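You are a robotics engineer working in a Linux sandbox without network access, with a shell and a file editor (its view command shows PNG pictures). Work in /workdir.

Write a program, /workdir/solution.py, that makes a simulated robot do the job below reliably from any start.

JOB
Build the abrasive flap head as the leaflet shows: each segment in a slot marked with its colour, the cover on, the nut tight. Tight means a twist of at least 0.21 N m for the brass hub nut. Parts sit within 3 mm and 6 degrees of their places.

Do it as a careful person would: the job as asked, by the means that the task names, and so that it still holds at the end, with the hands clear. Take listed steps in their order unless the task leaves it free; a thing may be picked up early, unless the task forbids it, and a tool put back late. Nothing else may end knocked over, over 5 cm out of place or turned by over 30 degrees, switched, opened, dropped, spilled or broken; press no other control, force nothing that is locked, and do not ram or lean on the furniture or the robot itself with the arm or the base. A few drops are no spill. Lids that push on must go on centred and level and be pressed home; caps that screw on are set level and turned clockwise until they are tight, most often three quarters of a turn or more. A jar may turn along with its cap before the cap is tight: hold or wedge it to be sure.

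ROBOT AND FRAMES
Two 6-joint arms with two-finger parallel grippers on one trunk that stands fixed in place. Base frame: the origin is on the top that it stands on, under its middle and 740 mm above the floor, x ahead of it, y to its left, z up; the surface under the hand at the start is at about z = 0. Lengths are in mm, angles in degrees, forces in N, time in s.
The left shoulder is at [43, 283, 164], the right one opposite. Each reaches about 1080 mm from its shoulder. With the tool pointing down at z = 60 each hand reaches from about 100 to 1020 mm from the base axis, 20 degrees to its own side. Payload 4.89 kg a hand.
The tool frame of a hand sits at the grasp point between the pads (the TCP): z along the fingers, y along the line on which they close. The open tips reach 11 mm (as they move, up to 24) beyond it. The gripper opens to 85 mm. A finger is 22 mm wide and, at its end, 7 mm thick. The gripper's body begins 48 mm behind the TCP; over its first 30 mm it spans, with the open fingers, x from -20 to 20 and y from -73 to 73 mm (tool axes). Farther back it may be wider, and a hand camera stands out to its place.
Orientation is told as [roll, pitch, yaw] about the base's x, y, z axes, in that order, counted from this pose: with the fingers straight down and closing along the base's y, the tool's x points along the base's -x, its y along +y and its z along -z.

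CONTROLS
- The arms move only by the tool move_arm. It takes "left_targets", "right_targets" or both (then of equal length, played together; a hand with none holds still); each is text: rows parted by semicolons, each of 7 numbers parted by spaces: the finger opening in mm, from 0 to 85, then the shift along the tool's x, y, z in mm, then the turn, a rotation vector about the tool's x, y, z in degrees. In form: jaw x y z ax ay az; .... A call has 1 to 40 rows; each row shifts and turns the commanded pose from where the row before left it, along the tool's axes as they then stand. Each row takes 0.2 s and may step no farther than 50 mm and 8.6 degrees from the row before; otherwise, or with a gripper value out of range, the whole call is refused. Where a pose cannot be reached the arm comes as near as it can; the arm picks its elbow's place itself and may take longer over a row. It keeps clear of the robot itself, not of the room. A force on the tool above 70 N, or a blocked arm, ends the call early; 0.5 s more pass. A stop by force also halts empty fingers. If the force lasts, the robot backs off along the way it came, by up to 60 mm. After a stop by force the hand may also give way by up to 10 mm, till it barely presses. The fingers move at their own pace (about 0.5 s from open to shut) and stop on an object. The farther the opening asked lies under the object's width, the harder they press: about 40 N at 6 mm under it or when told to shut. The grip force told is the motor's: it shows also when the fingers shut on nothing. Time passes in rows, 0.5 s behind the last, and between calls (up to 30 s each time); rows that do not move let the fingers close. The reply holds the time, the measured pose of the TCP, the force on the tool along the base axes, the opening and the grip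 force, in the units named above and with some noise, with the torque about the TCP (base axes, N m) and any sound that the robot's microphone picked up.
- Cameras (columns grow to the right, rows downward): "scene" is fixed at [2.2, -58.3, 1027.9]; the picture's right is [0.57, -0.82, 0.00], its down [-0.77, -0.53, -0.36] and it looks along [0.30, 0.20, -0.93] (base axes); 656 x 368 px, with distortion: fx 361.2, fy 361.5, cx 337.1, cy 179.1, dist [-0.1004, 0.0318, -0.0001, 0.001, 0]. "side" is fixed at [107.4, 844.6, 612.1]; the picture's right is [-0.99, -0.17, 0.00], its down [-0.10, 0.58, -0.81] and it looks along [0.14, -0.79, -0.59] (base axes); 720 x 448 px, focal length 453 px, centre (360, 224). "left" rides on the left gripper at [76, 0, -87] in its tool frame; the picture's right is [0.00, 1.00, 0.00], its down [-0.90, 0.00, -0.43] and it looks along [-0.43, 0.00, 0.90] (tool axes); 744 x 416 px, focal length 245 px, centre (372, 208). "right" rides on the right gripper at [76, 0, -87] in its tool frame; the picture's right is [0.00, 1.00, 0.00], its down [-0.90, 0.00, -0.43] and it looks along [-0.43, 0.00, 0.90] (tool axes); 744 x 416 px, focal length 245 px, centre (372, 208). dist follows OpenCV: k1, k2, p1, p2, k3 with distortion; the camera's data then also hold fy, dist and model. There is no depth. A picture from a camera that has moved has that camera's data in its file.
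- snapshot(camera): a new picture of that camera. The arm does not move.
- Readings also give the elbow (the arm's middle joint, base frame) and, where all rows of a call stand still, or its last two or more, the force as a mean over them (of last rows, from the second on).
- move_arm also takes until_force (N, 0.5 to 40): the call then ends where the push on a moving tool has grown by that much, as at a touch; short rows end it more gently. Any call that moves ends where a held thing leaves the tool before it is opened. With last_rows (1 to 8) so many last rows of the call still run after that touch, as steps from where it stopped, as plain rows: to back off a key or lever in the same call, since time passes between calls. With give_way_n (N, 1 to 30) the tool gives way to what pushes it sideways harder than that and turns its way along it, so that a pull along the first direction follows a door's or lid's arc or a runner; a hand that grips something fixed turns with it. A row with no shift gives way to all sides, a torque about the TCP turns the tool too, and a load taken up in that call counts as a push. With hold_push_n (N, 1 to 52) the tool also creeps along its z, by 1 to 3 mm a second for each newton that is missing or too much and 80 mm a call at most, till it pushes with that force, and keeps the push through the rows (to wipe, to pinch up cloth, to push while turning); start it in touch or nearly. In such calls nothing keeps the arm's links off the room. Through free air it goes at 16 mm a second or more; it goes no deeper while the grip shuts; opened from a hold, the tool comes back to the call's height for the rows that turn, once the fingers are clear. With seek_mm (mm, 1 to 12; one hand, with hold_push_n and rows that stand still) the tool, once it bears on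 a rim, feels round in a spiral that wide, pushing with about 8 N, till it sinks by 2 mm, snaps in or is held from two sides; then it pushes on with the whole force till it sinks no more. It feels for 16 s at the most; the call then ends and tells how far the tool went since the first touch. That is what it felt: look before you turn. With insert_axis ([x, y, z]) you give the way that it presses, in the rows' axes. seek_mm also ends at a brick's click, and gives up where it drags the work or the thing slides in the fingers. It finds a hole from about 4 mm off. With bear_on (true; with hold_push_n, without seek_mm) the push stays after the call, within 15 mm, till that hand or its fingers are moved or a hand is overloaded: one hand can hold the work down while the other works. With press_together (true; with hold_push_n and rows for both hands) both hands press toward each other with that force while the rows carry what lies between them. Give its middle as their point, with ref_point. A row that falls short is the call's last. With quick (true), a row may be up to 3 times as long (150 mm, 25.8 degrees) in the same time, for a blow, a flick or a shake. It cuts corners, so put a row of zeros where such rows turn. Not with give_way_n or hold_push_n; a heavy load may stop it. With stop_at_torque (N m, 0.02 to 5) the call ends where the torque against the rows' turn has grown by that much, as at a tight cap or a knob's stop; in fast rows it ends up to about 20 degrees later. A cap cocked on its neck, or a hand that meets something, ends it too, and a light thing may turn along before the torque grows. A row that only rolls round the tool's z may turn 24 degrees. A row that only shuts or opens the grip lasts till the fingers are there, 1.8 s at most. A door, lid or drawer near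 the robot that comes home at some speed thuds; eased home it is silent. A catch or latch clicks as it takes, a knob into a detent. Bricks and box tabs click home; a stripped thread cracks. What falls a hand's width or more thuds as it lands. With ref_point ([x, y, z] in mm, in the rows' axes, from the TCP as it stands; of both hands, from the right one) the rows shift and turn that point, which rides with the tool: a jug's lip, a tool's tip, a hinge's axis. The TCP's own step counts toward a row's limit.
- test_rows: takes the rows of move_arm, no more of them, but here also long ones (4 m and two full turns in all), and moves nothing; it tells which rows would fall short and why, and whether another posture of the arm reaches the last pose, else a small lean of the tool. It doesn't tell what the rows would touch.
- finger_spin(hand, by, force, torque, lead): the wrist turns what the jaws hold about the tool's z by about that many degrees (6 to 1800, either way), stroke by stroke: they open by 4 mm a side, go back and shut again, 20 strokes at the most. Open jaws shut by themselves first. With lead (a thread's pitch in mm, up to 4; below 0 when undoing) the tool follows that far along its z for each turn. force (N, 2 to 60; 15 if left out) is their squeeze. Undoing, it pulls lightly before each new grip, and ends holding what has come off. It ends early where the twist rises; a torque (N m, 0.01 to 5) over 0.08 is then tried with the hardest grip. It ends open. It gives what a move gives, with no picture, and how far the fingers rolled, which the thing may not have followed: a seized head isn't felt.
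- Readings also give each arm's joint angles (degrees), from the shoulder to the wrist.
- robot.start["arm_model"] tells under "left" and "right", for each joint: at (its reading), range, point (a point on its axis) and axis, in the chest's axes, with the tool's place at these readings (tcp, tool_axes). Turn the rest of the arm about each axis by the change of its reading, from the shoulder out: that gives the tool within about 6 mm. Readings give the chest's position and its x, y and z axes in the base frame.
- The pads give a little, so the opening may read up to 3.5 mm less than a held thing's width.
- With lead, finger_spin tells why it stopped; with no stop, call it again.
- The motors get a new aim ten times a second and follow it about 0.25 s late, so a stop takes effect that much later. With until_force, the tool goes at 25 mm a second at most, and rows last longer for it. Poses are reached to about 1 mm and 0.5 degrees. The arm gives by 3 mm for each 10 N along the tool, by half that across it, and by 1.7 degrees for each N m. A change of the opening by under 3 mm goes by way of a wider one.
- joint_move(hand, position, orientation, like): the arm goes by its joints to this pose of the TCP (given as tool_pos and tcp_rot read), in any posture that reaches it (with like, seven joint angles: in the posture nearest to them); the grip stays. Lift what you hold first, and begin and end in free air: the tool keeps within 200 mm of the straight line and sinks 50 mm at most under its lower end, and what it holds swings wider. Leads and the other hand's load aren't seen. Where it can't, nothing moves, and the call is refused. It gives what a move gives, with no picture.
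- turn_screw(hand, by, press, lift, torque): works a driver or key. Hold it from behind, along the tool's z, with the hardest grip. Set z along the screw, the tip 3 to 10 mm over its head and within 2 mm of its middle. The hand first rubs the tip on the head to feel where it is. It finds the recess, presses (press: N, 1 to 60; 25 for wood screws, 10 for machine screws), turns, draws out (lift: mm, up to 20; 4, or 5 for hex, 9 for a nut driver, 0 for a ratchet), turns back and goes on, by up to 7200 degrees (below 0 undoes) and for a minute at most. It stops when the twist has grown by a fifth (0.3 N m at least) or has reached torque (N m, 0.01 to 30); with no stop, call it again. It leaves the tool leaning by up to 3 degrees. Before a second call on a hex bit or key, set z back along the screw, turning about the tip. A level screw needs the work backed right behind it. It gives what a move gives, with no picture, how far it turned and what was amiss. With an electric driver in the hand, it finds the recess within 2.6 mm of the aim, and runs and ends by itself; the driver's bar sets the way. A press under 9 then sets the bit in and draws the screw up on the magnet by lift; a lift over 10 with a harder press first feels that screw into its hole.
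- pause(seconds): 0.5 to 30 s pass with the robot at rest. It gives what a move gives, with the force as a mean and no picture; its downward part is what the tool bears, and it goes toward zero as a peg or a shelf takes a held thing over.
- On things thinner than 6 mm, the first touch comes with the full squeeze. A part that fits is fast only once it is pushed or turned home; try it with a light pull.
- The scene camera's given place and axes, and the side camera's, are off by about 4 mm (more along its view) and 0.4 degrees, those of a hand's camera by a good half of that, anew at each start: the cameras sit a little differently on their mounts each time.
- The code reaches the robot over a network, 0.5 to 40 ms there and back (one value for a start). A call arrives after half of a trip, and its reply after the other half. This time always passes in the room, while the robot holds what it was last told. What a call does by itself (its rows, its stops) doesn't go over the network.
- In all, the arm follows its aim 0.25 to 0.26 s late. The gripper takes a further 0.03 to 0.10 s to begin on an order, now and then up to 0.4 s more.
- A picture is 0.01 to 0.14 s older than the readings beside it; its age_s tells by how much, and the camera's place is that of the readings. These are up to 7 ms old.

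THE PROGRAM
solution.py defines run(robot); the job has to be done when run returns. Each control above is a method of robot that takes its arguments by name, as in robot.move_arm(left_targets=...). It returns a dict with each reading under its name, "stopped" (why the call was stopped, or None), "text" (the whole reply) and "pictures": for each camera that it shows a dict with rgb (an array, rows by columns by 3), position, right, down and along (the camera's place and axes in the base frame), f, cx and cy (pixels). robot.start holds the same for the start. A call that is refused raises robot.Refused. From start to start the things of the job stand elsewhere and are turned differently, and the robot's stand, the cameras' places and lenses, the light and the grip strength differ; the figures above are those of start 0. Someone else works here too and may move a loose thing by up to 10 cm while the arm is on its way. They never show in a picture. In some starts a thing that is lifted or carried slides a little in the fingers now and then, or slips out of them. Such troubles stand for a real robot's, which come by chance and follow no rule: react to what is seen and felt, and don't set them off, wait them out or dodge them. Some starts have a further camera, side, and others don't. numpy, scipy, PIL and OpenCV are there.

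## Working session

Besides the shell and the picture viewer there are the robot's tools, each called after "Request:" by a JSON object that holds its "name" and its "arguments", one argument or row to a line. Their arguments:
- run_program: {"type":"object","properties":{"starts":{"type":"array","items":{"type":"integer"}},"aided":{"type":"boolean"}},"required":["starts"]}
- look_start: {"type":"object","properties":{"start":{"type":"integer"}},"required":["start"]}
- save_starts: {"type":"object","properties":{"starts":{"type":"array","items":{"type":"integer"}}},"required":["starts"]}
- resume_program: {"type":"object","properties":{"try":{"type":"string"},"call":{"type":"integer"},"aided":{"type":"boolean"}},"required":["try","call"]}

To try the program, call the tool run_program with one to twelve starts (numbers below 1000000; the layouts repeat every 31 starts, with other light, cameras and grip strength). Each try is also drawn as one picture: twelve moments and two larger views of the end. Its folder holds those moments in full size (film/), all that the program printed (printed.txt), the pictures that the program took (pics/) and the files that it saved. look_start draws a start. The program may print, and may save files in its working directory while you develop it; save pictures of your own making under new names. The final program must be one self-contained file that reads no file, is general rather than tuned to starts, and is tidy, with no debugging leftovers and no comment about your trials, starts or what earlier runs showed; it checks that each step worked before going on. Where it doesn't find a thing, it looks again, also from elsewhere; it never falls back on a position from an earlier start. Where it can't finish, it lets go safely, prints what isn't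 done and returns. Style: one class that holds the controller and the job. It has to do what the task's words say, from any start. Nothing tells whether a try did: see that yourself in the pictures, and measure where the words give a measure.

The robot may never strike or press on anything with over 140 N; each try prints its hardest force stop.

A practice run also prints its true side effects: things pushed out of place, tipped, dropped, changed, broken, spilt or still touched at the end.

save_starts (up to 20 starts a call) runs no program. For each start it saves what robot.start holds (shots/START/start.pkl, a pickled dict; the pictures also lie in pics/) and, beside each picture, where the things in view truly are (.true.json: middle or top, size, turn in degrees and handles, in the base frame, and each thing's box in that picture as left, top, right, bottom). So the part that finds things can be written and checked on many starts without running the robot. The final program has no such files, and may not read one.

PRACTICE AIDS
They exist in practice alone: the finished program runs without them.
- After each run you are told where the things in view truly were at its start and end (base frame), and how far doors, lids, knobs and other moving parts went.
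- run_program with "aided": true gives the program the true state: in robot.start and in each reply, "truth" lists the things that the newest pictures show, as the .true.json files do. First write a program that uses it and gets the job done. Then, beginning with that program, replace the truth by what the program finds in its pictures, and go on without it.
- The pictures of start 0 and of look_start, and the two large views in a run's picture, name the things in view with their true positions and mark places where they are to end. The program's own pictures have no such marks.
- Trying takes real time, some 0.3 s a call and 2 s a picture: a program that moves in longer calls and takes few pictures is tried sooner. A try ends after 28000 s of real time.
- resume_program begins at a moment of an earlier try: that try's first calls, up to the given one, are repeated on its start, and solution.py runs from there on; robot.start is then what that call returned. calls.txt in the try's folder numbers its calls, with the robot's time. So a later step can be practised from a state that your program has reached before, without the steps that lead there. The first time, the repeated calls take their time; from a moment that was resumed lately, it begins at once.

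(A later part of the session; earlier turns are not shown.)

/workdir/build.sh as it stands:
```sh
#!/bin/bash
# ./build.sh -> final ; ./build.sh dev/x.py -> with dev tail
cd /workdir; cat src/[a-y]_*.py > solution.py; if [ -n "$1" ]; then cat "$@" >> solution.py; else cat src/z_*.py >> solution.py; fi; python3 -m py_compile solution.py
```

```bash
cd /workdir && cat src/f_see.py src/g_find.py
```

```text
    # ------------------------------------------------------------------ seeing

    def look(self, hand):
        """Takes a picture with a hand's camera and prepares it as a view."""
        arm, tool = self.arms[hand], self.tool(hand)
        picture = self.robot.snapshot(camera=hand)["pictures"][hand]
        rgb = np.float32(picture["rgb"])
        view = Record(tool=tool, camera=tool @ arm.mount, focal=picture["f"], size=rgb.shape[:2],
                      centre=np.array([picture["cx"], picture["cy"]]) - 0.5)
        spheres = np.vstack([self.gripper_spheres(self.opening(hand))[:-2], arm.load])
        gripper = [place(tool, box(radius + 1) + centre) for *centre, radius in spheres]
        ball = np.vstack([cylinder(1, -0.42, 0.42, count=8), cylinder(0.42, -1, 1, count=8)])
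        links = [np.vstack([a + (radius + 10) * ball, b + (radius + 10) * ball]) for a, b, radius in self.mast_capsules()
                 + self.robot_capsules(hand, tool)[:6] + self.robot_capsules(OTHER[hand], self.tool(OTHER[hand]))]
        view.hidden = paint(view, gripper + links + [place(MAST_PLATE[0], box(MAST_PLATE[1]))] + self.leaflet_bodies())
        cv2.rectangle(view.hidden, (0, 0), (view.size[1] - 1, view.size[0] - 1), 1, 7)
        if arm.gains is None:
            table = project(view, list(product(range(150, 450, 10), range(-500, 500, 10), [0])))
            columns, rows = np.int32(table[unhidden(view, table)]).T
            arm.gains = 60 / np.median(cv2.blur(rgb, (3, 3))[rows, columns], axis=0)
        develop(view, rgb * arm.gains)
        return view

    def leaflet_bodies(self):
        if self.leaflet is None:
            return []
        board = place(turn(y=LEAFLET_LEAN), box((3, LEAFLET_WIDTH / 2 + 4, LEAFLET_HEIGHT / 2), z=LEAFLET_HEIGHT / 2))
        return [place(self.leaflet, np.vstack([board, board * (1.4, 1, 0)]))]

    def find_leaflet(self, views):
        lean, half = turn(y=LEAFLET_LEAN), LEAFLET_WIDTH / 2
        pattern = [("light", place(lean, (0, y, 16)), (-7, y, 0)) for y in np.linspace(15 - half, half - 15, 12)]
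        pattern += [("light", place(lean, (0, side * (half - 7), z)), place(lean, (0, side * (half + 7), z)))
                    for side in (-1, 1) for z in (16, 60, 120)]
        pose, score = search(views, pattern, range(-42, 43, 2), 5)
        if score > 0.45:
            board = place(lean, box((0.5, half, LEAFLET_HEIGHT / 2), z=LEAFLET_HEIGHT / 2))
            self.leaflet = fit(views, pose, [("light", board)], ON_TABLE)[0]
            for view in views:
                paint(view, self.leaflet_bodies(), view.hidden)

    def hub_looks(self):
        """The hub with what it holds."""
        looks = [("light", cylinder(54.7, PLATE_TOP, PLATE_TOP, count=72))]
        for slot in range(SLOTS):
            if slot in self.seated:
                looks.append((colour_of(slot), place(self.seated[slot], FLAP_TOP)))
            else:
                looks.append((colour_of(slot), place(slot_frame(slot), box((10, 4, 0), 43, PLATE_TOP))))
            if not self.covered:
                looks.append(("dark", place(slot_frame(slot), cylinder(3.65, HUB_TOP, HUB_TOP, SLOT_RADIUS, 10))))
        return looks

    def spot_hub(self, view):
        """Seeks the ring of colours all over a view. Gives a rough pose of the hub and how well it matches."""
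        pattern = []
        for slot in range(SLOTS):
            radii, height = ((47, 63), HUB_TOP) if slot in self.seated else ((39, 48), PLATE_TOP)
            pattern += [(colour_of(slot), *place(slot_frame(slot), [(radius, 0, height), (radius, side * 13, height)]))
                        for radius, side in zip(radii, (-1, 1))]
        return search([view], pattern, range(0, 360 if self.seated else 120, 5), 3)

    def hub_bodies(self):
        if self.hub is None:
            return []
        bodies = [cylinder(57, 0, PLATE_TOP), cylinder(33, 0, HUB_TOP + 5), cylinder(18, 0, STUD_TOP + 12 if self.covered else HUB_TOP)]
        return [place(self.hub, body) for body in bodies + [place(seat(slot), box(HALF_FLAP + 3)) for slot in self.seated]]

    def find_blocks(self, views):
        """Notes the wooden blocks, which the fingers have to keep clear of."""
        size = np.int32((TABLE[1] - TABLE[0]) / 2)
        votes = sum(overhead(view, view.masks["wood"] - np.float32(0.45), TABLE[0], size, 2, 12, 0) for view in views)
        wood = cv2.morphologyEx(np.uint8(votes > 0), cv2.MORPH_CLOSE, np.ones((5, 5), np.uint8))
        wood = cv2.morphologyEx(wood, cv2.MORPH_OPEN, np.ones((5, 5), np.uint8))
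        self.blocks = []
        for contour in cv2.findContours(wood.T.copy(), cv2.RETR_EXTERNAL, cv2.CHAIN_APPROX_SIMPLE)[0]:
            middle, sides, angle = cv2.minAreaRect(np.float32(contour[:, 0] * 2 + TABLE[0]))
            if min(sides) > 45:
                pose = shift(*middle) @ turn(z=angle + 90 * np.argmax(sides))
                fits = [(*fit(views, pose, self.block_looks(length), ON_TABLE), length) for length in max(sides) + np.arange(-14, 5, 2)]
                good = [option for option in fits if option[1] > max(share for _, share, _ in fits) - 0.03]
                self.blocks.append(Record(pose=good[len(good) // 2][0], length=good[len(good) // 2][2]))

    @staticmethod
    def block_looks(length):
        return [("wood", box((length / 2, 35, 0), z=12))]

    def note(self, view):
        """Brings the list of loose parts up to date where a view shows the table well."""
        clutter = paint(view, self.hub_bodies())
        blind = view.hidden | clutter

        def sight(spot):
            """0 where the spot cannot be seen, else the more, the closer and the steeper the view."""
            around = project(view, np.append(spot[:2], 18) + np.vstack([ring(22, 0, 8), ring(0, 0, 1)]))
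            ray = view.camera[:3, 3] - spot
            return 0 if sample(blind, around, 1.0).any() else 1000 * unit(ray)[2] ** 3 / np.linalg.norm(ray)

        def same(part, kind, spot):
            return part.kind == kind and np.hypot(*(part.pose[:2, 3] - spot[:2])) < (22 if part.measured else 34)

        seen = [(kind, spot) for kind in COLOURS for spot in patches(view, kind, clutter)]
        for kind, layer, radius, height in (("cover", "ratio", 29, 4), ("nut", "nut", 15.5, NUT_HEIGHT)):
            pattern = [(layer, *pair) for pair in zip(ring(radius - 5, height, 16), ring(radius + 6, height, 16))]
            pose, score = search([Record(**{**vars(view), "hidden": blind})], pattern, [0], 3)
            if score > 0.88:
                seen.append((kind, pose[:3, 3]))
        self.loose = [part for part in self.loose if sight(part.pose[:3, 3]) < min(part.sight, 2)
                      or part.measured and any(same(part, *thing) for thing in seen)]
        for kind, spot in seen:
            if not any(same(part, kind, spot) for part in self.loose) and unit(view.camera[:3, 3] - spot)[2] > 0.6:
                self.loose.append(Record(kind=kind, pose=shift(*spot[:2]), measured=False, sight=max(sight(spot), 0.1)))

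    # ------------------------------------------------------------------ going to look

    def survey(self):
        """Looks the table over from high up, from further places each time."""
        for hand in SIDE:
            self.park(hand)
        views = [self.look(hand) for hand in SIDE]
        if self.leaflet is None:
            self.find_leaflet(views)
        further = [[], [(300, 540)], [(330, 40)], [(400, 400), (240, 200)]][self.searches % 4]
        for hand, (x, y) in product(SIDE, further + [(200, 110)]):
            if self.reach(hand, shift(x, -y * SIDE[hand], 380) @ turn(y=20) @ TOOL_DOWN):
                views.append(self.look(hand))
        if self.leaflet is None:
            self.find_leaflet(views)
        pose, score = max(map(self.spot_hub, views), key=lambda found: found[1])
        if score > 0.65 and (self.hub is None or distance(pose, self.hub) > 12):
            self.hub = pose
        self.find_blocks(views)
        self.loose = []
        for view in views:
            self.note(view)
        self.searches += 1

    def track_hub(self, view):
        """Measures the hub in a close view, wherever in the view it is now. Tells whether that worked."""
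        pose, share = fit([view], self.hub, self.hub_looks(), ON_TABLE)
        if share < 0.6:
            anew = fit([view], self.spot_hub(view)[0], self.hub_looks(), ON_TABLE, WIDE)
            if anew[1] > share + 0.05:
                pose, share = anew
        self.debug("hub", round(share, 2), relative(self.hub, pose)[:2, 3], heading(relative(self.hub, pose)))
        if share > 0.35:
            self.hub = shift(*pose[:2, 3]) @ turn(z=heading(pose))
        return share > 0.35

    def calibrate(self, hand):
        """Finds how the camera sits on a hand, from views of the hub with the hand turned different ways."""
        views, hub = [], None
        for number, yaw in enumerate((-70, 5, 80, 155)):
            options = [shift(*self.hub[:2, 3], 125 + 30 * (number % 2) + higher) @ turn(z=yaw * SIDE[hand]) @ shift(x, y) @ TOOL_DOWN
                       for higher in (0, 90) for x in (30, 0, -30) for y in np.array([25, -25, 80, -80]) * (-1) ** number]
            free = np.flatnonzero(np.min(self.clearance(hand, options, 85), axis=0) > 8)
            if len(free) and self.reach(hand, options[free[0]], 85.0):
                view = self.look(hand)
                pose, score = self.spot_hub(view)
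                if score > 0.6:
                    views = views + [view] if hub is None or distance(pose, hub) < 12 else [view]
                    self.hub = hub = pose
        if len(views) < 3:
            return False
        pose, share = fit(views, hub, self.hub_looks(), ON_TABLE, WIDE + (1.5,), camera_freedom=(3, 3, 3, 0.4, 0.4, 0.4))
        agreed = all(distance(pose, fit([view], pose, self.hub_looks(), ON_TABLE, WIDE)[0]) < 0.7 for view in views)
        self.debug("calibrate", hand, len(views), share, agreed)
        if share > 0.6 and agreed:
            self.hub, self.arms[hand].mount = pose, relative(views[0].tool, views[0].camera)
        return share > 0.6 and agreed

    def effort(self, hand, pose, room):
        """What speaks against using a hand in a pose with so much room round it."""
        again = sum(distance(pose, other) < 25 and np.linalg.norm(turn_between(pose, other)) < 25 for other in self.failed)
        idle = distance(self.arms[hand].aim, self.park_pose(hand)) < 5
        return 40 / (room + 2) + 30 * again + 2 * idle + np.linalg.norm(pose[:3, 3] - self.arms[hand].base) / 100

    def views_of(self, spot, thing, hands=tuple(SIDE)):
        """Two close views of a spot, taken side by side; none if no hand gets there."""
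        leans = list(product(range(0, 360, 30), (0, 18, -18, 36)))
        options = []
        for hand, height in product(hands, (100, 170, 260)):
            pairs, rooms = [], []
            for side in (-1, 1):
                offset = shift(20, side * (35 + height / 4), height) @ TOOL_DOWN
                sight_line = np.linspace(self.arms[hand].mount[:3, 3], np.linalg.inv(offset)[:3, 3], 12)[2:-1]
                pairs.append([shift(*spot) @ turn(z=yaw) @ turn(y=lean) @ offset for yaw, lean in leans])
                rooms += self.clearance(hand, pairs[-1], 85, np.insert(sight_line, 3, 4, axis=1), (thing, *self.seated))
            for pair, room, (yaw, lean) in zip(zip(*pairs), np.min(rooms, axis=0), leans):
                if room > 4:
                    swing = np.linalg.norm(turn_between(self.arms[hand].aim, pair[0]))
                    options.append((self.effort(hand, pair[0], room / 3) + height / 12 + abs(lean) / 9 + swing / 90, hand, pair))
        for _, hand, pair in sorted(options, key=lambda option: option[0])[:3]:
            self.failed.append(pair[0])
            views = [self.look(hand) for pose in pair if self.reach(hand, pose, 85.0)]
            if len(views) == 2:
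                return views
        return []

    def measure(self, part, views):
        """Finds the exact pose of a part in two views. Tells whether that worked."""
        if part.kind in COLOURS:
            spots = [min(patches(view, part.kind, paint(view, self.hub_bodies())), default=part.pose[:3, 3],
                         key=lambda spot: np.linalg.norm(spot - part.pose[:3, 3])) for view in views]
            pose, quality = find_segment(views, part.kind, spots)
        else:
            trials = [fit(views, shift(*part.pose[:2, 3], height), LOOKS[part.kind], FREE, WIDE) for height in (0, 10, 20)]
            pose, quality = max(trials, key=lambda trial: trial[1])
            if pose[2, 3] < 2:
                pose, quality = fit(views, shift(*pose[:2, 3]), LOOKS[part.kind], ON_TABLE)
            quality += 0.15
        part.measured = quality > 0.78 and np.hypot(*(pose - part.pose)[:2, 3]) < 35
        self.debug("measure", part.kind, round(quality, 2), part.measured, pose[:3, 3], round(heading(pose)), round(tilt(pose[:3, 2])))
        if part.measured:
            part.pose = pose
        return part.measured

    def locate(self, kind):
        """Seeks a loose part of this kind, and measures it and what is near it. None if this look finds none."""
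        if not any(part.kind == kind for part in self.loose):
            self.survey()

        def remoteness(part):
            return (min(distance(part.pose, arm.aim) for arm in self.arms.values())
                    + 300 * sum(np.hypot(*(part.pose - pose)[:2, 3]) < 110 for pose in self.failed))

        guess = min((part for part in self.loose if part.kind == kind), key=remoteness, default=None)
        views = self.views_of((*guess.pose[:2, 3], 18), guess) if guess else []
        for view in views:
            self.note(view)
        near = sorted(self.loose, key=lambda part: distance(part.pose, guess.pose)) if views else []
        near = [part for part in near if distance(part.pose, guess.pose) < 110 and self.measure(part, views)]
        for block in self.blocks if near else ():
            if box_distance(guess.pose[:3, 3], block.pose, (block.length / 2, 35, 20)) < 90:
                block.pose = fit(views, block.pose, self.block_looks(block.length), ON_TABLE / 5, WIDE)[0]
        return next((part for part in near if part.kind == kind), None)

    def read_way_up(self, part):
        """Looks closely at the bead of a lying segment and turns its pose to match. Tells whether that is now known."""
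        above = part.pose @ turn(x=-90 * np.sign(part.pose[2, 1])) @ shift(BEAD_X)
        evidence = 0.0
        for facing, lean, eye in ((0, -25, (-20, 80)), (180, -10, (-8, 108)), (0, -10, (-19, 108)), (0, -35, (-30, 68)),
                                  (180, -20, (-28, 88)), (0, 0, (-5, 125)), (180, 0, (0, 125))):
            for hand in sorted(SIDE, key=lambda hand: distance(self.arms[hand].aim, part.pose)):
                pose = above @ turn(z=facing) @ shift(eye[0] - facing / 12, 0, eye[1]) @ turn(y=lean) @ TOOL_DOWN
                pose = pose @ shift(*-self.arms[hand].mount[:3, 3])
                room = np.min(self.clearance(hand, [raised(pose, height) for height in (0, 30, 60, 90)], 85))
                if room > 3 and self.lowest(hand, pose, 85) > 3 and self.reach(hand, pose, 85.0):
                    view = self.look(hand)
                    seen, share = fit([view], part.pose, LOOKS[part.kind], (2, 1, 2, 1, 2, 1), WIDE)
                    evidence += chamfer_evidence(view, seen) * (share > 0.7)
                    self.debug("chamfer", facing, lean, share, evidence)
                    break
            if abs(evidence) > 2.2:
                break
        if evidence < 0:
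            part.pose = part.pose @ turn(x=180)
        return abs(evidence) > 1.0

    def inspect_hub(self, hands=tuple(SIDE)):
        """Measures the hub and the segments in it; looks all over if it is gone. Gives the close views."""
        for _ in range(4):
            views = self.views_of((*self.hub[:2, 3], 55), "hub", hands)
            if views and self.track_hub(views[0]):
                before = self.hub
                if self.track_hub(views[1]) and distance(before, self.hub) < 1.5:
                    self.hub = fit(views, self.hub, self.hub_looks(), ON_TABLE)[0]
                    self.failed.pop()
                    self.read_slots(views)
                    return views
            else:
                self.survey()
        raise RuntimeError("the hub cannot be seen")

    def read_slots(self, views):
        for slot in range(SLOTS):
            colour = colour_of(slot)
            pose = max((self.hub @ raised(seat(slot), height) for height in range(0, 36, 5)),
                       key=lambda option: overlap(views, colour, option))
            pose, share = fit(views, pose, [(colour, FLAP_TOP)], (2, 3, 5, 0.5, 0.5, 5), WIDE)
            self.debug("slot", slot, round(share, 2), round(overlap(views, colour, pose), 2), relative(self.hub @ seat(slot), pose)[:3, 3], turn_between(self.hub @ seat(slot), pose))
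            self.seated.pop(slot, None)
            if share > 0.4 and overlap(views, colour, pose) > 0.4:
                self.seated[slot] = relative(self.hub, pose)
```

```bash
cd /workdir && cat src/h_hold.py src/i_job.py dev/tail.py dev/lib.py dev/resume_fix.py dev/t_plan.py dev/nut1.py
```

```text
    # ------------------------------------------------------------------ taking and putting

    @staticmethod
    def grasps(part, by_faces):
        """The ways to take a part. by_faces allows only those by which a segment can be put into a slot."""
        if part.kind in COLOURS:
            ways, floor, lifts = [(shift(), 12.4), (shift(-9.2) @ turn(z=90), 50.0), (turn(x=90), 39.0)], 1.5, (0, 7)
            ways = ways[:1] if by_faces else ways
        else:
            middle, width, floor = ROUND_GRIPS[part.kind]
            ways, lifts = [(turn(z=yaw) @ shift(z=middle), width) for yaw in range(0, 180, 15)], (0,)
            floor += part.pose[2, 3]
        for (frame, width), lean, facing, lift in product(ways, range(0, 360, 15), (0, 180), lifts):
            pose = part.pose @ frame @ turn(y=lean) @ shift(z=tip_reach(width) - 8) @ turn(z=facing) @ TOOL_DOWN
            slant = tilt(-pose[:3, 2])
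            if slant < 62:
                upward = unit(pose[2, :3] * (1, 0, 1))
                tips = place(pose, box((11, width / 2 + 12, 0), z=tip_reach(width)))
                lift = max(lift, (floor - tips[:, 2].min()) / (pose[2, :3] @ upward))
                if lift < np.abs(upward) @ (11, 0, 8) - 0.5:
                    cost = (slant / 15) ** 2 + lift / 3 + facing / 30 * (part.kind in COLOURS and by_faces)
                    yield Record(pose=pose @ shift(*lift * upward), width=width, cost=cost)

    def best_target(self, hand, grip, width, targets):
        """The easiest of the targets (cost, pose, name) for a part with this pose in the hand, as (cost, pose, name)."""
        tools = [(pose @ np.linalg.inv(grip), cost, pose, name) for cost, pose, name in targets]
        tools = [entry for entry in tools if tilt(-entry[0][:3, 2]) < 62]
        if not tools:
            return None
        poses = [raised(tool, height) for tool, *_ in tools for height in (0, 45, 90)]
        rooms = np.min(self.clearance(hand, poses, width + 8, NO_LOAD), axis=0).reshape(-1, 3).min(1)
        return min(((cost + self.effort(hand, tool, room) + (tilt(-tool[:3, 2]) / 15) ** 2, pose, name)
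                    for (tool, cost, pose, name), room in zip(tools, rooms) if room > 1), key=lambda option: option[0], default=None)

    def plan(self, part, targets, by_faces=False, slant=62):
        """The best hand and grasp to take a part to one of the targets, or None."""
        grasps = [grasp for grasp in self.grasps(part, by_faces) if tilt(-relative(part.pose, grasp.pose)[:3, 2]) < slant or not by_faces]
        options = []
        for hand, width, spare in product(SIDE, {grasp.width for grasp in grasps}, (18, 8)):
            group = [grasp for grasp in grasps if grasp.width == width]
            poses = [grasp.pose @ shift(z=back / grasp.pose[2, 2]) for grasp in group for back in (0, 12, 25, 45, 70, 95)]
            rooms = np.min(self.clearance(hand, poses, width + spare, NO_LOAD, (part,)), axis=0).reshape(len(group), -1).min(1)
            options += [Record(hand=hand, pose=grasp.pose, width=width, jaw=width + spare,
                               cost=grasp.cost + self.effort(hand, grasp.pose, room) + 40 / spare)
                        for grasp, room in zip(group, rooms) if room > 0.5]
        best, least = None, np.inf
        for option in sorted(options, key=lambda option: option.cost):
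            if option.cost + min(cost for cost, *_ in targets) + 3 > least:
                break
            target = self.best_target(option.hand, relative(option.pose, part.pose), option.width, targets)
            if target and option.cost + target[0] < least:
                best, least = option, option.cost + target[0]
        return best

    def free_places(self, kind, way_up_known=True, without=()):
        """Targets on the open table for a part: upright where that is possible, else lying."""
        spots = np.array(list(product(range(220, 440, 15), range(-400, 401, 15), [10])), float)
        room = np.min([function(spots, *shape) for function, *shape in self.solids(without)], axis=0)
        costs = 400 / np.clip(room - 30, 1, 80) + np.linalg.norm(spots - (340, 0, 0), axis=1) / 100
        attitudes = [(0, shift())]
        if kind in COLOURS:
            attitudes = [(60, shift(z=HALF_FLAP[1]) @ turn(x=roll)) for roll in (-90, 90)] + [(0, shift(z=HALF_FLAP[2]))] * way_up_known
        targets = []
        for _ in range(3):
            spot = spots[costs.argmin()]
            targets += [(costs.min() + cost, shift(*spot[:2]) @ turn(z=yaw) @ attitude, None)
                        for cost, attitude in attitudes for yaw in range(0, 360, 30)]
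            costs[np.linalg.norm(spots - spot, axis=1) < 120] = np.inf
        return targets

    def hub_places(self, kind):
        """The targets for a part on the hub."""
        if kind in COLOURS:
            return [(0, self.hub @ seat(slot), slot) for slot in self.empty_slots(kind)]
        height = HUB_TOP if kind == "cover" else NUT_SEAT
        return [(0, self.hub @ turn(z=yaw) @ shift(z=height), yaw) for yaw in range(0, 360, 15)]

    def empty_slots(self, colour):
        return [slot for slot in range(SLOTS) if colour_of(slot) == colour and slot not in self.seated]

    def holds(self, hand, width):
        return width - 4.5 < self.opening(hand) < width + 2

    def let_go(self, hand, spare=9.0):
        self.set_jaw(hand, self.opening(hand) + spare)
        self.arms[hand].load = NO_LOAD

    def pick(self, part, grasp):
        """Takes a part and lifts it. Gives what the hand holds and how, or None if it has not got it."""
        hand, grip = grasp.hand, relative(grasp.pose, part.pose)
        back = max(45.0, (TRAVEL_HEIGHT - self.lowest(hand, grasp.pose, 20)) / -grasp.pose[2, 2])
        self.failed.append(grasp.pose)
        self.debug("pick", hand, part.kind, grasp.width, grasp.jaw, grasp.cost, grasp.pose[:3, 3], "slant", tilt(-grasp.pose[:3, 2]), grip[:3, 0])
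        if not self.reach(hand, grasp.pose @ shift(z=-back), grasp.jaw) or self.touches(hand, grasp.pose @ shift(z=-42), 4):
            return None
        self.rest(hand, 1)
        view = self.look(hand)
        pose, share = fit([view], part.pose, LOOKS[part.kind], sliding(part.pose) / 8, WIDE)
        self.debug("pre", share, relative(part.pose, pose)[:3, 3])
        if share < 0.5 or distance(pose, part.pose) > 4:
            return None
        goal = pose @ np.linalg.inv(grip) if part.kind in COLOURS else shift(*(pose - part.pose)[:3, 3]) @ grasp.pose
        self.glide(hand, goal @ shift(z=-36))
        if self.touches(hand, goal, 4):
            stopped_early = distance(self.tool(hand), goal) > 3
            self.debug("touched", relative(goal, self.tool(hand))[:3, 3])
            self.glide(hand, self.arms[hand].aim @ shift(z=-45 if stopped_early else -1.5))
            if stopped_early:
                return None
        self.set_jaw(hand, grasp.width - 10)
        self.debug("closed", self.opening(hand), self.reading[hand + "_gripper_force"], self.reading[hand + "_ft_force"], relative(goal, self.tool(hand))[:3, 3])
        if not self.holds(hand, grasp.width):
            self.set_jaw(hand, grasp.jaw)
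            self.glide(hand, goal @ shift(z=-45))
            return None
        grip = shift(*relative(self.tool(hand), goal)[:3, 3] * (1, 0, 1)) @ turn(y=turn_between(self.tool(hand), goal)[1]) @ grip
        held = Record(hand=hand, kind=part.kind, width=grasp.width, grip=grip, seen=grip)
        held.seen = self.see_grip(held, self.look(hand))[0]
        spheres = LOAD_SPHERES[part.kind]
        self.arms[hand].load = np.column_stack([place(grip, spheres[:, :3]), spheres[:, 3]])
        self.loose = [other for other in self.loose if other is not part]
        self.glide(hand, raised(self.arms[hand].aim, 15), 5)
        self.glide(hand, self.arms[hand].aim @ shift(z=15 - back), 15)
        return held

    def see_grip(self, held, view):
        """The pose of the held part in the tool's frame as a view shows it, and how well that fits."""
        half = self.opening(held.hand) / 2
        fingers = [place(view.tool @ shift(y=side * (half + 11)), box((12, 12, 45), z=-20)) for side in (-1, 1)]
        close = Record(**{**vars(view), "hidden": paint(view, fingers)})
        pose, share = fit([close], view.tool @ held.seen, LOOKS[held.kind], FREE / 2, WIDE)
        self.debug("grip", round(share, 2), relative(view.tool, pose)[:3, 3] - held.grip[:3, 3], turn_between(held.grip, relative(view.tool, pose)), tag=("grip", dict(vars(held))))
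        return relative(view.tool, pose), share

    def still_holds(self, held):
        if not self.holds(held.hand, held.width) and self.opening(held.hand) < self.arms[held.hand].jaw + 2:
            self.debug("lost")
            self.arms[held.hand].load = NO_LOAD
        return len(self.arms[held.hand].load) > 0

    def put_down(self, held, way_up_known=True):
        """Sets the held part on the open table."""
        hand = held.hand
        for _ in range(3):
            target = self.best_target(hand, held.grip, held.width, self.free_places(held.kind, way_up_known))
            if target is None or not self.still_holds(held):
                break
            goal = target[1] @ np.linalg.inv(held.grip)
            self.failed.append(goal)
            self.debug("put down", target[0], target[1][:3, 3], tilt(target[1][:3, 2]))
            if self.reach(hand, raised(goal, 30)) and self.still_holds(held):
                self.touches(hand, raised(goal, -6), 3, 2)
                self.debug("down", self.tool(hand)[2, 3] - goal[2, 3])
                self.let_go(hand, 14)
                self.rise(hand)
                self.loose.append(Record(kind=held.kind, pose=target[1], measured=False, sight=1))
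                return
        if self.still_holds(held):
            raise RuntimeError("there is no room to set a part down")

    def bring_over_hub(self, held):
        """Takes the held part over its place on the hub. Gives that place, as measured from there, or None."""
        hand = held.hand
        for _ in range(4):
            target = self.best_target(hand, held.grip, held.width, self.hub_places(held.kind))
            if target is None:
                return None
            before, place_on_hub = self.hub, relative(self.hub, target[1])
            hover = raised(self.aloft(hand, target[1] @ np.linalg.inv(held.grip)), 8)
            if held.kind not in COLOURS:
                hover = hover @ shift(-55, 0, -15)
            for height in (0, 200):
                if not self.reach(hand, raised(hover, height)) or not self.still_holds(held):
                    return None
                view = self.look(hand)
                if self.track_hub(view):
                    break
            else:
                return None
            if height == 0 and distance(before, self.hub) < 5 and abs(heading(relative(before, self.hub))) < 5:
                self.see_grip(held, view)
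                return self.hub @ place_on_hub
        return None

    def lower(self, held, place_on_hub, depth):
        """Lowers the held part into a fit that is so deep. Gives the height that it stays above its place."""
        hand, goal = held.hand, place_on_hub @ np.linalg.inv(held.grip)
        self.glide(hand, self.aloft(hand, goal))
        if self.touches(hand, raised(goal, depth + 3), 4):
            return np.inf
        error = (self.tool(hand) - goal)[:2, 3]
        if np.hypot(*error) > 0.7:
            goal = shift(*-error) @ goal
            self.glide(hand, raised(goal, depth + 3))
        self.debug("entry", error, (self.tool(hand) - place_on_hub @ np.linalg.inv(held.grip))[:2, 3])
        for x, y in ((0, 0), (1.2, 0), (-1.2, 0), (0, 1.2), (0, -1.2), (2.4, 0), (-2.4, 0)):
            aim = shift(*place(turn(z=heading(goal)), (x, y, 0))) @ goal
            if x or y:
                self.glide(hand, raised(self.arms[hand].aim, 3))
                self.glide(hand, raised(aim, depth + 3))
            self.touches(hand, raised(aim, depth - 6), 5, 1.5) or self.touches(hand, raised(aim, -4), 8, 3)
            left = self.tool(hand)[2, 3] - goal[2, 3]
            self.debug("lower", x, y, left, self.reading[hand + "_ft_force"], self.reading[hand + "_wrist_torque"])
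            if left < depth - 3:
                break
        return left

    # ------------------------------------------------------------------ the job

    def fetch(self, kind):
        """Takes a part so that it can go on the hub. If it lies badly, sets it right instead and gives None."""
        part = self.locate(kind)
        if part is None:
            return None
        standing = tilt(part.pose[:3, 2]) < 50
        grasp = standing and self.plan(part, self.hub_places(kind), True, 5 if kind == "nut" else 35)
        if grasp:
            return self.pick(part, grasp)
        known = standing or kind not in COLOURS or self.read_way_up(part)
        grasp = self.plan(part, self.free_places(kind, known, (part,)))
        held = grasp and self.pick(part, grasp)
        if held:
            self.put_down(held, known)
        return None

    def fit_part(self, kind):
        """One go at putting a segment or the cover on the hub."""
        held = self.fetch(kind)
        if not held:
            return
        place_on_hub = self.bring_over_hub(held)
        depth = STUD_TOP - HUB_TOP if kind == "cover" else HUB_TOP - PLATE_TOP
        if place_on_hub is None or self.lower(held, place_on_hub, depth) > depth - 8:
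            self.put_down(held)
            return
        self.let_go(held.hand)
        views = self.inspect_hub()
        if kind == "cover":
            pose, share = fit(views, raised(self.hub, HUB_TOP), LOOKS[kind], FREE)
            self.debug("cover", share, relative(self.hub, pose)[:3, 3], tilt(pose[:3, 2]))
            self.covered = True

    def build(self):
        for hand in SIDE:
            self.glide(hand, raised(self.arms[hand].aim, max(0, 400 - self.arms[hand].aim[2, 3])), 40)
        for _ in range(4):
            self.survey()
            if self.hub is not None:
                for hand, arm in self.arms.items():
                    arm.calibrated = arm.calibrated or self.calibrate(hand)
                if all(arm.calibrated for arm in self.arms.values()):
                    break
        for colour in COLOURS:
            goes = 0
            while self.empty_slots(colour) and goes < 6:
                before = len(self.seated)
                self.fit_part(colour)
                goes += 1
                if len(self.seated) > before:
                    goes, self.failed, self.searches = 0, [], 0
        for _ in range(4):
            if not self.covered:
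                self.fit_part("cover")
        held = self.fetch("nut") or self.fetch("nut")
        if held:
            self.lower(held, self.bring_over_hub(held), STUD_TOP - NUT_SEAT)
            self.let_go(held.hand)
            self.inspect_hub()

    def debug(self, *a, tag=None):
        def f(x):
            if isinstance(x, (float, np.floating)): return '%.2f' % x
            if isinstance(x, np.ndarray): return str(np.round(x, 2).tolist())
            return str(x)
        print('%.0f' % self.reading['t'], *map(f, a))
        if tag and LOG: LOG[-1].setdefault('tags', []).append(tag)
LOG = []
import pickle, sys, traceback, copy
class Spy:
    def __init__(s, r): s.r = r; s.start = r.start; s.Refused = r.Refused; s.n = 0
    def __getattr__(s, k): return getattr(s.r, k)
    def move_arm(s, **k):
        r = s.r.move_arm(**k); s.n += 1
        x = {a: v for a, v in r.items() if not a.startswith(('left_', 'right_', 'chest', 'stopped')) and a not in ('t', 'text', 'pictures', 'truth') and 'joints allow' not in a}
        if x or (r['stopped'] and 'as was asked' not in r['stopped'] and 'amount asked' not in r['stopped']): print('   !! call', s.n, r['t'], r['stopped'], x)
        return r
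    def snapshot(s, camera):
        r = s.r.snapshot(camera=camera); b = s.b; s.n += 1
        pic = dict(r['pictures'][camera]); pic['png'] = cv2.imencode('.png', pic.pop('rgb'))[1]
        who = [f.name for f in traceback.extract_stack()[:-2] if not f.name.startswith('<')][-2:]
        LOG.append(dict(tag=tuple(who), call=s.n, hand=camera, pic=pic, reading={k: v for k, v in b.reading.items() if k not in ('pictures', 'truth', 'arm_model')}, truth=r.get('truth'),
                        state=copy.deepcopy({k: v for k, v in vars(b).items() if k not in ('robot', 'reading')})))
        print('   pic', len(LOG) - 1, 'call', s.n, camera, *who)
        return r
def run(robot):
    spy = Spy(robot); b = spy.b = FlapHeadBuilder(spy)
    try:
        b.work() if hasattr(b, 'work') else b.build()
    except Exception: traceback.print_exc(file=sys.stdout); print('CRASH')
    finally:
        pickle.dump(dict(start=dict(robot.start), log=LOG), open('log.pkl', 'wb'))
    print(' ' * 2500)
import pickle,glob,cv2,numpy as np,sys,os,time
sys.path.insert(0,'/workdir')
np.set_printoptions(precision=2,suppress=True,linewidth=200)
def logs(pat='runs/*/log.pkl',first=9):
    return [f for f in sorted(glob.glob(pat)) if int(f.split('/')[1][:3])>=first]
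def grid(ims,cols,out,labels=None):
    ims=[np.ascontiguousarray(i if i.ndim==3 else np.dstack([i]*3)).astype('u1') for i in ims]
    if labels:
        for i,l in zip(ims,labels): cv2.putText(i,str(l),(3,13),0,0.45,(255,255,0),1)
    H=max(i.shape[0] for i in ims);W=max(i.shape[1] for i in ims)
    ims=[cv2.copyMakeBorder(i,0,H-i.shape[0],0,W-i.shape[1],0) for i in ims]
    while len(ims)%cols: ims.append(ims[0]*0)
    cv2.imwrite(out,np.vstack([np.hstack(ims[k:k+cols]) for k in range(0,len(ims),cols)])[...,::-1])
def crop(rgb,c,hw,hh,s):
    M=np.array([[s,0,(hw-c[0])*s],[0,s,(hh-c[1])*s]],float)
    return cv2.warpAffine(rgb,M,(int(2*hw*s),int(2*hh*s)),flags=cv2.INTER_CUBIC)
def pproj(pic,P):
    q=(np.array(P,float)-pic['position'])@np.array([pic['right'],pic['down'],pic['along']]).T
    return q[...,:2]/q[...,2:]*pic['f']+[pic['cx']-.5,pic['cy']-.5]
def seg_pose(t):
    T=shift(*t['centre'])@turn(z=t['yaw'])@turn(x=t['tilt'] if t['tilt']>60 else 0)
    if t['tilt']==0 and t['centre'][2]==20: T[2,3]=19.5
    return T@shift(9)
KIND={'coarse':'red','medium':'green','fine':'blue'}
def kind_of(t):
    n=t['name']
    if 'abrasive segment' in n: return KIND[n.split()[0]]
    return {'slotted hub':'hub','hub cover':'cover','brass hub nut':'nut','ribbed block':'block','flap head leaflet':'leaflet'}.get(n)
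def all_truth(D):
    T={}
    for e in [D['start']]+D['log']:
        for t in e['truth']:
            if kind_of(t): T[(t['name'],round(t['centre'][0]/1),round(t['centre'][1]/1))]=t
    return list(T.values())
class Fake:
    def __init__(s,D): s.start=D['start'];s.e=None
    def snapshot(s,camera): return {'pictures':{camera:s.e['pic']}}
def getview(b,e):
    b.robot.e=e;b.reading=e['reading'];v=b.look(e['hand']);v.rgb=e['pic']['rgb'];v.e=e;return v
def wrap(a,p=360): return (a+p/2)%p-p/2
def overlay(v):
    im=v.rgb.copy();im[v.hidden>0]=im[v.hidden>0]*.6+np.array([70,0,70]);return im

def fix_start(robot):
    import pickle
    if not robot.start.get('pictures') or 'left' not in robot.start['pictures'] or 'right' not in robot.start['pictures']:
        robot.start['pictures']={h:robot.snapshot(camera=h)['pictures'][h] for h in SIDE}
exec(open('dev/lib.py').read())
from solution import *
import json
def world(n):
    st=pickle.load(open(f'shots/{n}/start.pkl','rb'));b=FlapHeadBuilder(Record(start=st));T={}
    for f in glob.glob(f'shots/{n}/pics/*.true.json'):
        j=json.load(open(f))
        for t in (j if isinstance(j,list) else j['things']):
            if kind_of(t): T[(t['name'],*t['centre'])]=t
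    for t in T.values():
        k=kind_of(t);P=shift(*t['centre'][:2])@turn(z=t['yaw'])
        if k=='leaflet': b.leaflet=P@turn(z=90)@shift(-94)
        elif k=='hub': b.hub=P@turn(z=30)
        elif k=='block': b.blocks.append(Record(pose=P,length=t['size'][0]))
        else: b.loose.append(Record(kind=k,pose=seg_pose(t) if k in COLOURS else P,measured=True,t=t))
    for h in SIDE: b.arms[h].aim=b.park_pose(h)
    return b
if __name__=='__main__':
  for n in [int(a) for a in sys.argv[1:]] or [42 if i==11 else i for i in range(31)]:
    b=world(n);o=[];t0=time.time()
    b.reach=lambda *a:True;b.look=lambda h:h
    for kd in(*COLOURS,'cover','nut'):
        for p in [p for p in b.loose if p.kind==kd]:
            b.failed=[];s=''
            if not b.views_of((*p.pose[:2,3],18),p): s+='NOVIEW '
            g=tilt(p.pose[:3,2])<50 and b.plan(p,b.hub_places(kd),True,5 if kd=='nut' else 35)
            for k in range(3):
                if g: break
                g=b.plan(p,b.free_places(kd,True,(p,)))
                if not g: s+='NOGRASP ';break
                b.loose=[q for q in b.loose if q is not p]
                t=b.best_target(g.hand,relative(g.pose,p.pose),g.width,b.free_places(kd));s+='move(%s w%d s%d c%.0f)'%(g.hand[0],g.width,tilt(-g.pose[:3,2]),g.cost+t[0]);p.pose=t[1]
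                g=tilt(p.pose[:3,2])<50 and b.plan(p,b.hub_places(kd),True,5 if kd=='nut' else 35)
            b.loose=[q for q in b.loose if q is not p]
            if g:
                t=b.best_target(g.hand,relative(g.pose,p.pose),g.width,b.hub_places(kd))
                if kd in COLOURS: b.seated[t[2]]=seat(t[2])
                sl=tilt(-g.pose[:3,2]);fc=kd in COLOURS and relative(g.pose,p.pose)[0,0]>0
                if sl>1 or fc or g.cost+t[0]>36: s+='%s s%.0f %s c%.0f'%(g.hand[0],sl,'back'*int(fc),g.cost+t[0])
            else: s+='FAIL'
            if s: o.append('%s%s: %s'%(kd,[int(x) for x in p.t['centre'][:2]],s))
    print(n,b.hub[:2,3],len(b.blocks),' | '.join(o),'t%.0f'%(time.time()-t0),flush=True)

def run(robot):
    fix_start(robot)
    b=FlapHeadBuilder(robot); h='left'; b.arms[h].jaw=47
    def show(tag):
        r=b.reading; print(tag,r[h+'_tool_pos'],r[h+'_tcp_rot'][2],'F',r[h+'_ft_force'],'T',r[h+'_wrist_torque'][2],(r['stopped'] or '')[30:70])
    def tr():
        r=robot.snapshot(camera=h); t={t['name']:t for t in r['truth']}
        print({k[:5]:(v['centre'],v['yaw']) for k,v in t.items() if k in('brass hub nut','slotted hub','hub cover')}); return t
    t=tr(); c=t['brass hub nut']['centre']
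    T=shift(c[0]+.3,c[1]-.6,93)@turn(z=60)@TOOL_DOWN
    b.glide(h,raised(b.arms[h].aim,30)); b.travel(h,raised(T,30)); b.glide(h,T,8)
    b.set_jaw(h,0); show('grip')
    b.follow(h,[T]*5,hold_push_n=22,bear_on=True); show('push'); print(b.reading['text'])
    for k in range(30):
        T=b.arms[h].aim; a=10 if k<8 else 4
        p=straight(T,T@turn(z=a),9,2)
        b.follow(h,p+p[-1:]*2,hold_push_n=22,bear_on=True); show('turn')
        if abs(b.reading[h+'_wrist_torque'][2])>.5: break
    tr()
    b.arms[h].aim=b.tool(h); b.set_jaw(h,47); show('open')
    b.glide(h,raised(b.arms[h].aim,80)); tr()
```

```bash
cd /workdir && sed -i 's|cost = (slant / 15) \*\* 2 + lift / 3 + facing / 30|cost = slant / 4 + (slant / 20) ** 2 + lift / 3 + facing / 20|' src/h_hold.py && ./build.sh dev/tail.py && grep -n "slant / 4" solution.py
```

```text
1019:                    cost = slant / 4 + (slant / 20) ** 2 + lift / 3 + facing / 20 * (part.kind in COLOURS and by_faces)
```

Request:
{"name": "run_program", "arguments": {
  "starts": [5,9,28],
  "aided": true
}}

```text
start 5: the program ran to its end; ended at 708 s after 441 calls; force stops 0; side effects: none; picture: runs/014_start5/film.png
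truly, at the start (base frame, mm): slotted hub middle [257.0, 48.0, 40.0], turned -99.0 degrees; coarse abrasive segment middle [251.0, 153.0, 20.0], turned -18.0 degrees; medium abrasive segment middle [130.0, -120.0, 20.0], turned 11.0 degrees; fine abrasive segment middle [432.0, 213.0, 20.0], turned -115.0 degrees; coarse abrasive segment middle [298.0, -85.0, 20.0], turned -50.0 degrees; medium abrasive segment middle [167.0, 33.0, 20.0], turned 84.0 degrees; fine abrasive segment middle [402.0, -46.0, 20.0], turned 139.0 degrees; coarse abrasive segment middle [316.0, 404.0, 20.0], turned 154.0 degrees; medium abrasive segment middle [166.0, -281.0, 20.0], turned -32.0 degrees; fine abrasive segment middle [328.0, -299.0, 20.0], turned -155.0 degrees; hub cover middle [402.0, -209.0, 8.0], turned 168.0 degrees; brass hub nut middle [342.0, 262.0, 9.0], turned -131.0 degrees; flap head leaflet middle [569.0, -119.0, 133.0], turned -93.0 degrees
truly, at the end (base frame, mm): slotted hub middle [330.0, 6.0, 40.0], turned -99.0 degrees; coarse abrasive segment middle [285.0, 10.0, 30.0], turned -180.0 degrees; medium abrasive segment middle [293.0, -17.0, 30.0], turned -149.0 degrees; fine abrasive segment middle [374.0, 15.0, 30.0], turned 11.0 degrees; coarse abrasive segment middle [357.0, 40.0, 30.0], turned 52.0 degrees; medium abrasive segment middle [330.0, 50.0, 30.0], turned 92.0 degrees; fine abrasive segment middle [316.0, -36.0, 30.0], turned -108.0 degrees; coarse abrasive segment middle [346.0, -34.0, 30.0], turned -69.0 degrees; medium abrasive segment middle [426.0, 358.0, 20.0], turned 60.0 degrees; fine abrasive segment middle [300.0, 39.0, 30.0], turned 132.0 degrees; hub cover middle [330.0, 7.0, 58.0], turned 9.0 degrees; brass hub nut middle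 [330.0, 6.0, 83.0], turned -109.0 degrees; flap head leaflet middle [569.0, -119.0, 133.0], turned -93.0 degrees; ribbed block middle [230.0, -220.0, 10.0], turned -90.0 degrees; ribbed block middle [215.0, 271.0, 10.0], turned -89.0 degrees

start 9: the program ran to its end; ended at 582 s after 377 calls; force stops 0; side effects: none; picture: runs/014_start9/film.png
truly, at the start (base frame, mm): slotted hub middle [355.0, -199.0, 40.0], turned -171.0 degrees; coarse abrasive segment middle [301.0, 48.0, 20.0], turned -178.0 degrees; medium abrasive segment middle [328.0, -1.0, 20.0], turned -91.0 degrees; fine abrasive segment middle [275.0, 339.0, 20.0], turned -117.0 degrees; coarse abrasive segment middle [210.0, -189.0, 20.0], turned 98.0 degrees; medium abrasive segment middle [325.0, 168.0, 20.0], turned 174.0 degrees; fine abrasive segment middle [225.0, -42.0, 20.0], turned 38.0 degrees; coarse abrasive segment middle [394.0, 134.0, 20.0], turned 168.0 degrees; medium abrasive segment middle [361.0, -363.0, 20.0], turned 169.0 degrees; fine abrasive segment middle [168.0, -250.0, 20.0], turned -135.0 degrees; hub cover middle [140.0, -62.0, 8.0], turned -11.0 degrees; brass hub nut middle [124.0, 99.0, 9.0], turned -85.0 degrees; flap head leaflet middle [560.0, -3.0, 133.0], turned -82.0 degrees; ribbed block middle [230.0, -320.0, 10.0], turned -90.0 degrees
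truly, at the end (base frame, mm): slotted hub middle [354.0, -199.0, 40.0], turned -170.0 degrees; coarse abrasive segment middle [320.0, -226.0, 30.0], turned -141.0 degrees; medium abrasive segment middle [346.0, -242.0, 30.0], turned -100.0 degrees; fine abrasive segment middle [375.0, -237.0, 30.0], turned -61.0 degrees; coarse abrasive segment middle [346.0, -155.0, 30.0], turned 100.0 degrees; medium abrasive segment middle [395.0, -185.0, 30.0], turned 20.0 degrees; fine abrasive segment middle [310.0, -199.0, 30.0], turned 180.0 degrees; coarse abrasive segment middle [395.0, -214.0, 30.0], turned -20.0 degrees; medium abrasive segment middle [321.0, -171.0, 30.0], turned 140.0 degrees; fine abrasive segment middle [377.0, -161.0, 30.0], turned 60.0 degrees; hub cover middle [355.0, -198.0, 58.0], turned 74.0 degrees; brass hub nut middle [354.0, -199.0, 83.0], turned 137.0 degrees; ribbed block middle [230.0, -320.0, 10.0], turned -90.0 degrees; flap head leaflet middle [560.0, -3.0, 133.0], turned -82.0 degrees

start 28: the program ran to its end; ended at 956 s after 565 calls; force stops 0; side effects: none; picture: runs/014_start28/film.png
truly, at the start (base frame, mm): slotted hub middle [369.0, -72.0, 40.0], turned -165.0 degrees; coarse abrasive segment middle [387.0, 226.0, 20.0], turned 124.0 degrees; medium abrasive segment middle [168.0, 67.0, 20.0], turned -120.0 degrees; fine abrasive segment middle [304.0, 344.0, 6.0], turned 124.0 degrees; coarse abrasive segment middle [254.0, -61.0, 20.0], turned -96.0 degrees; medium abrasive segment middle [301.0, 51.0, 20.0], turned 132.0 degrees; fine abrasive segment middle [228.0, -158.0, 20.0], turned -21.0 degrees; coarse abrasive segment middle [262.0, 99.0, 10.0], turned 69.0 degrees; medium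 abrasive segment middle [298.0, -321.0, 20.0], turned 136.0 degrees; fine abrasive segment middle [143.0, -109.0, 20.0], turned -93.0 degrees; hub cover middle [317.0, -213.0, 8.0], turned -164.0 degrees; brass hub nut middle [409.0, 117.0, 9.0], turned -95.0 degrees; flap head leaflet middle [593.0, -118.0, 133.0], turned -95.0 degrees; ribbed block middle [230.0, -270.0, 10.0], turned -90.0 degrees
truly, at the end (base frame, mm): slotted hub middle [403.0, -10.0, 40.0], turned -170.0 degrees; coarse abrasive segment middle [369.0, -37.0, 30.0], turned -140.0 degrees; medium abrasive segment middle [444.0, 5.0, 30.0], turned 21.0 degrees; fine abrasive segment middle [424.0, 28.0, 30.0], turned 61.0 degrees; coarse abrasive segment middle [445.0, -25.0, 30.0], turned -19.0 degrees; medium abrasive segment middle [396.0, -53.0, 30.0], turned -100.0 degrees; fine abrasive segment middle [359.0, -11.0, 30.0], turned -180.0 degrees; coarse abrasive segment middle [395.0, 33.0, 30.0], turned 101.0 degrees; medium abrasive segment middle [369.0, 18.0, 30.0], turned 140.0 degrees; fine abrasive segment middle [425.0, -48.0, 30.0], turned -60.0 degrees; hub cover middle [402.0, -10.0, 58.0], turned 147.0 degrees; brass hub nut middle [403.0, -10.0, 83.0], turned -134.0 degrees; flap head leaflet middle [593.0, -118.0, 133.0], turned -95.0 degrees; ribbed block middle [240.0, 237.0, 10.0], turned -84.0 degrees; ribbed block middle [230.0, -270.0, 10.0], turned -90.0 degrees
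```

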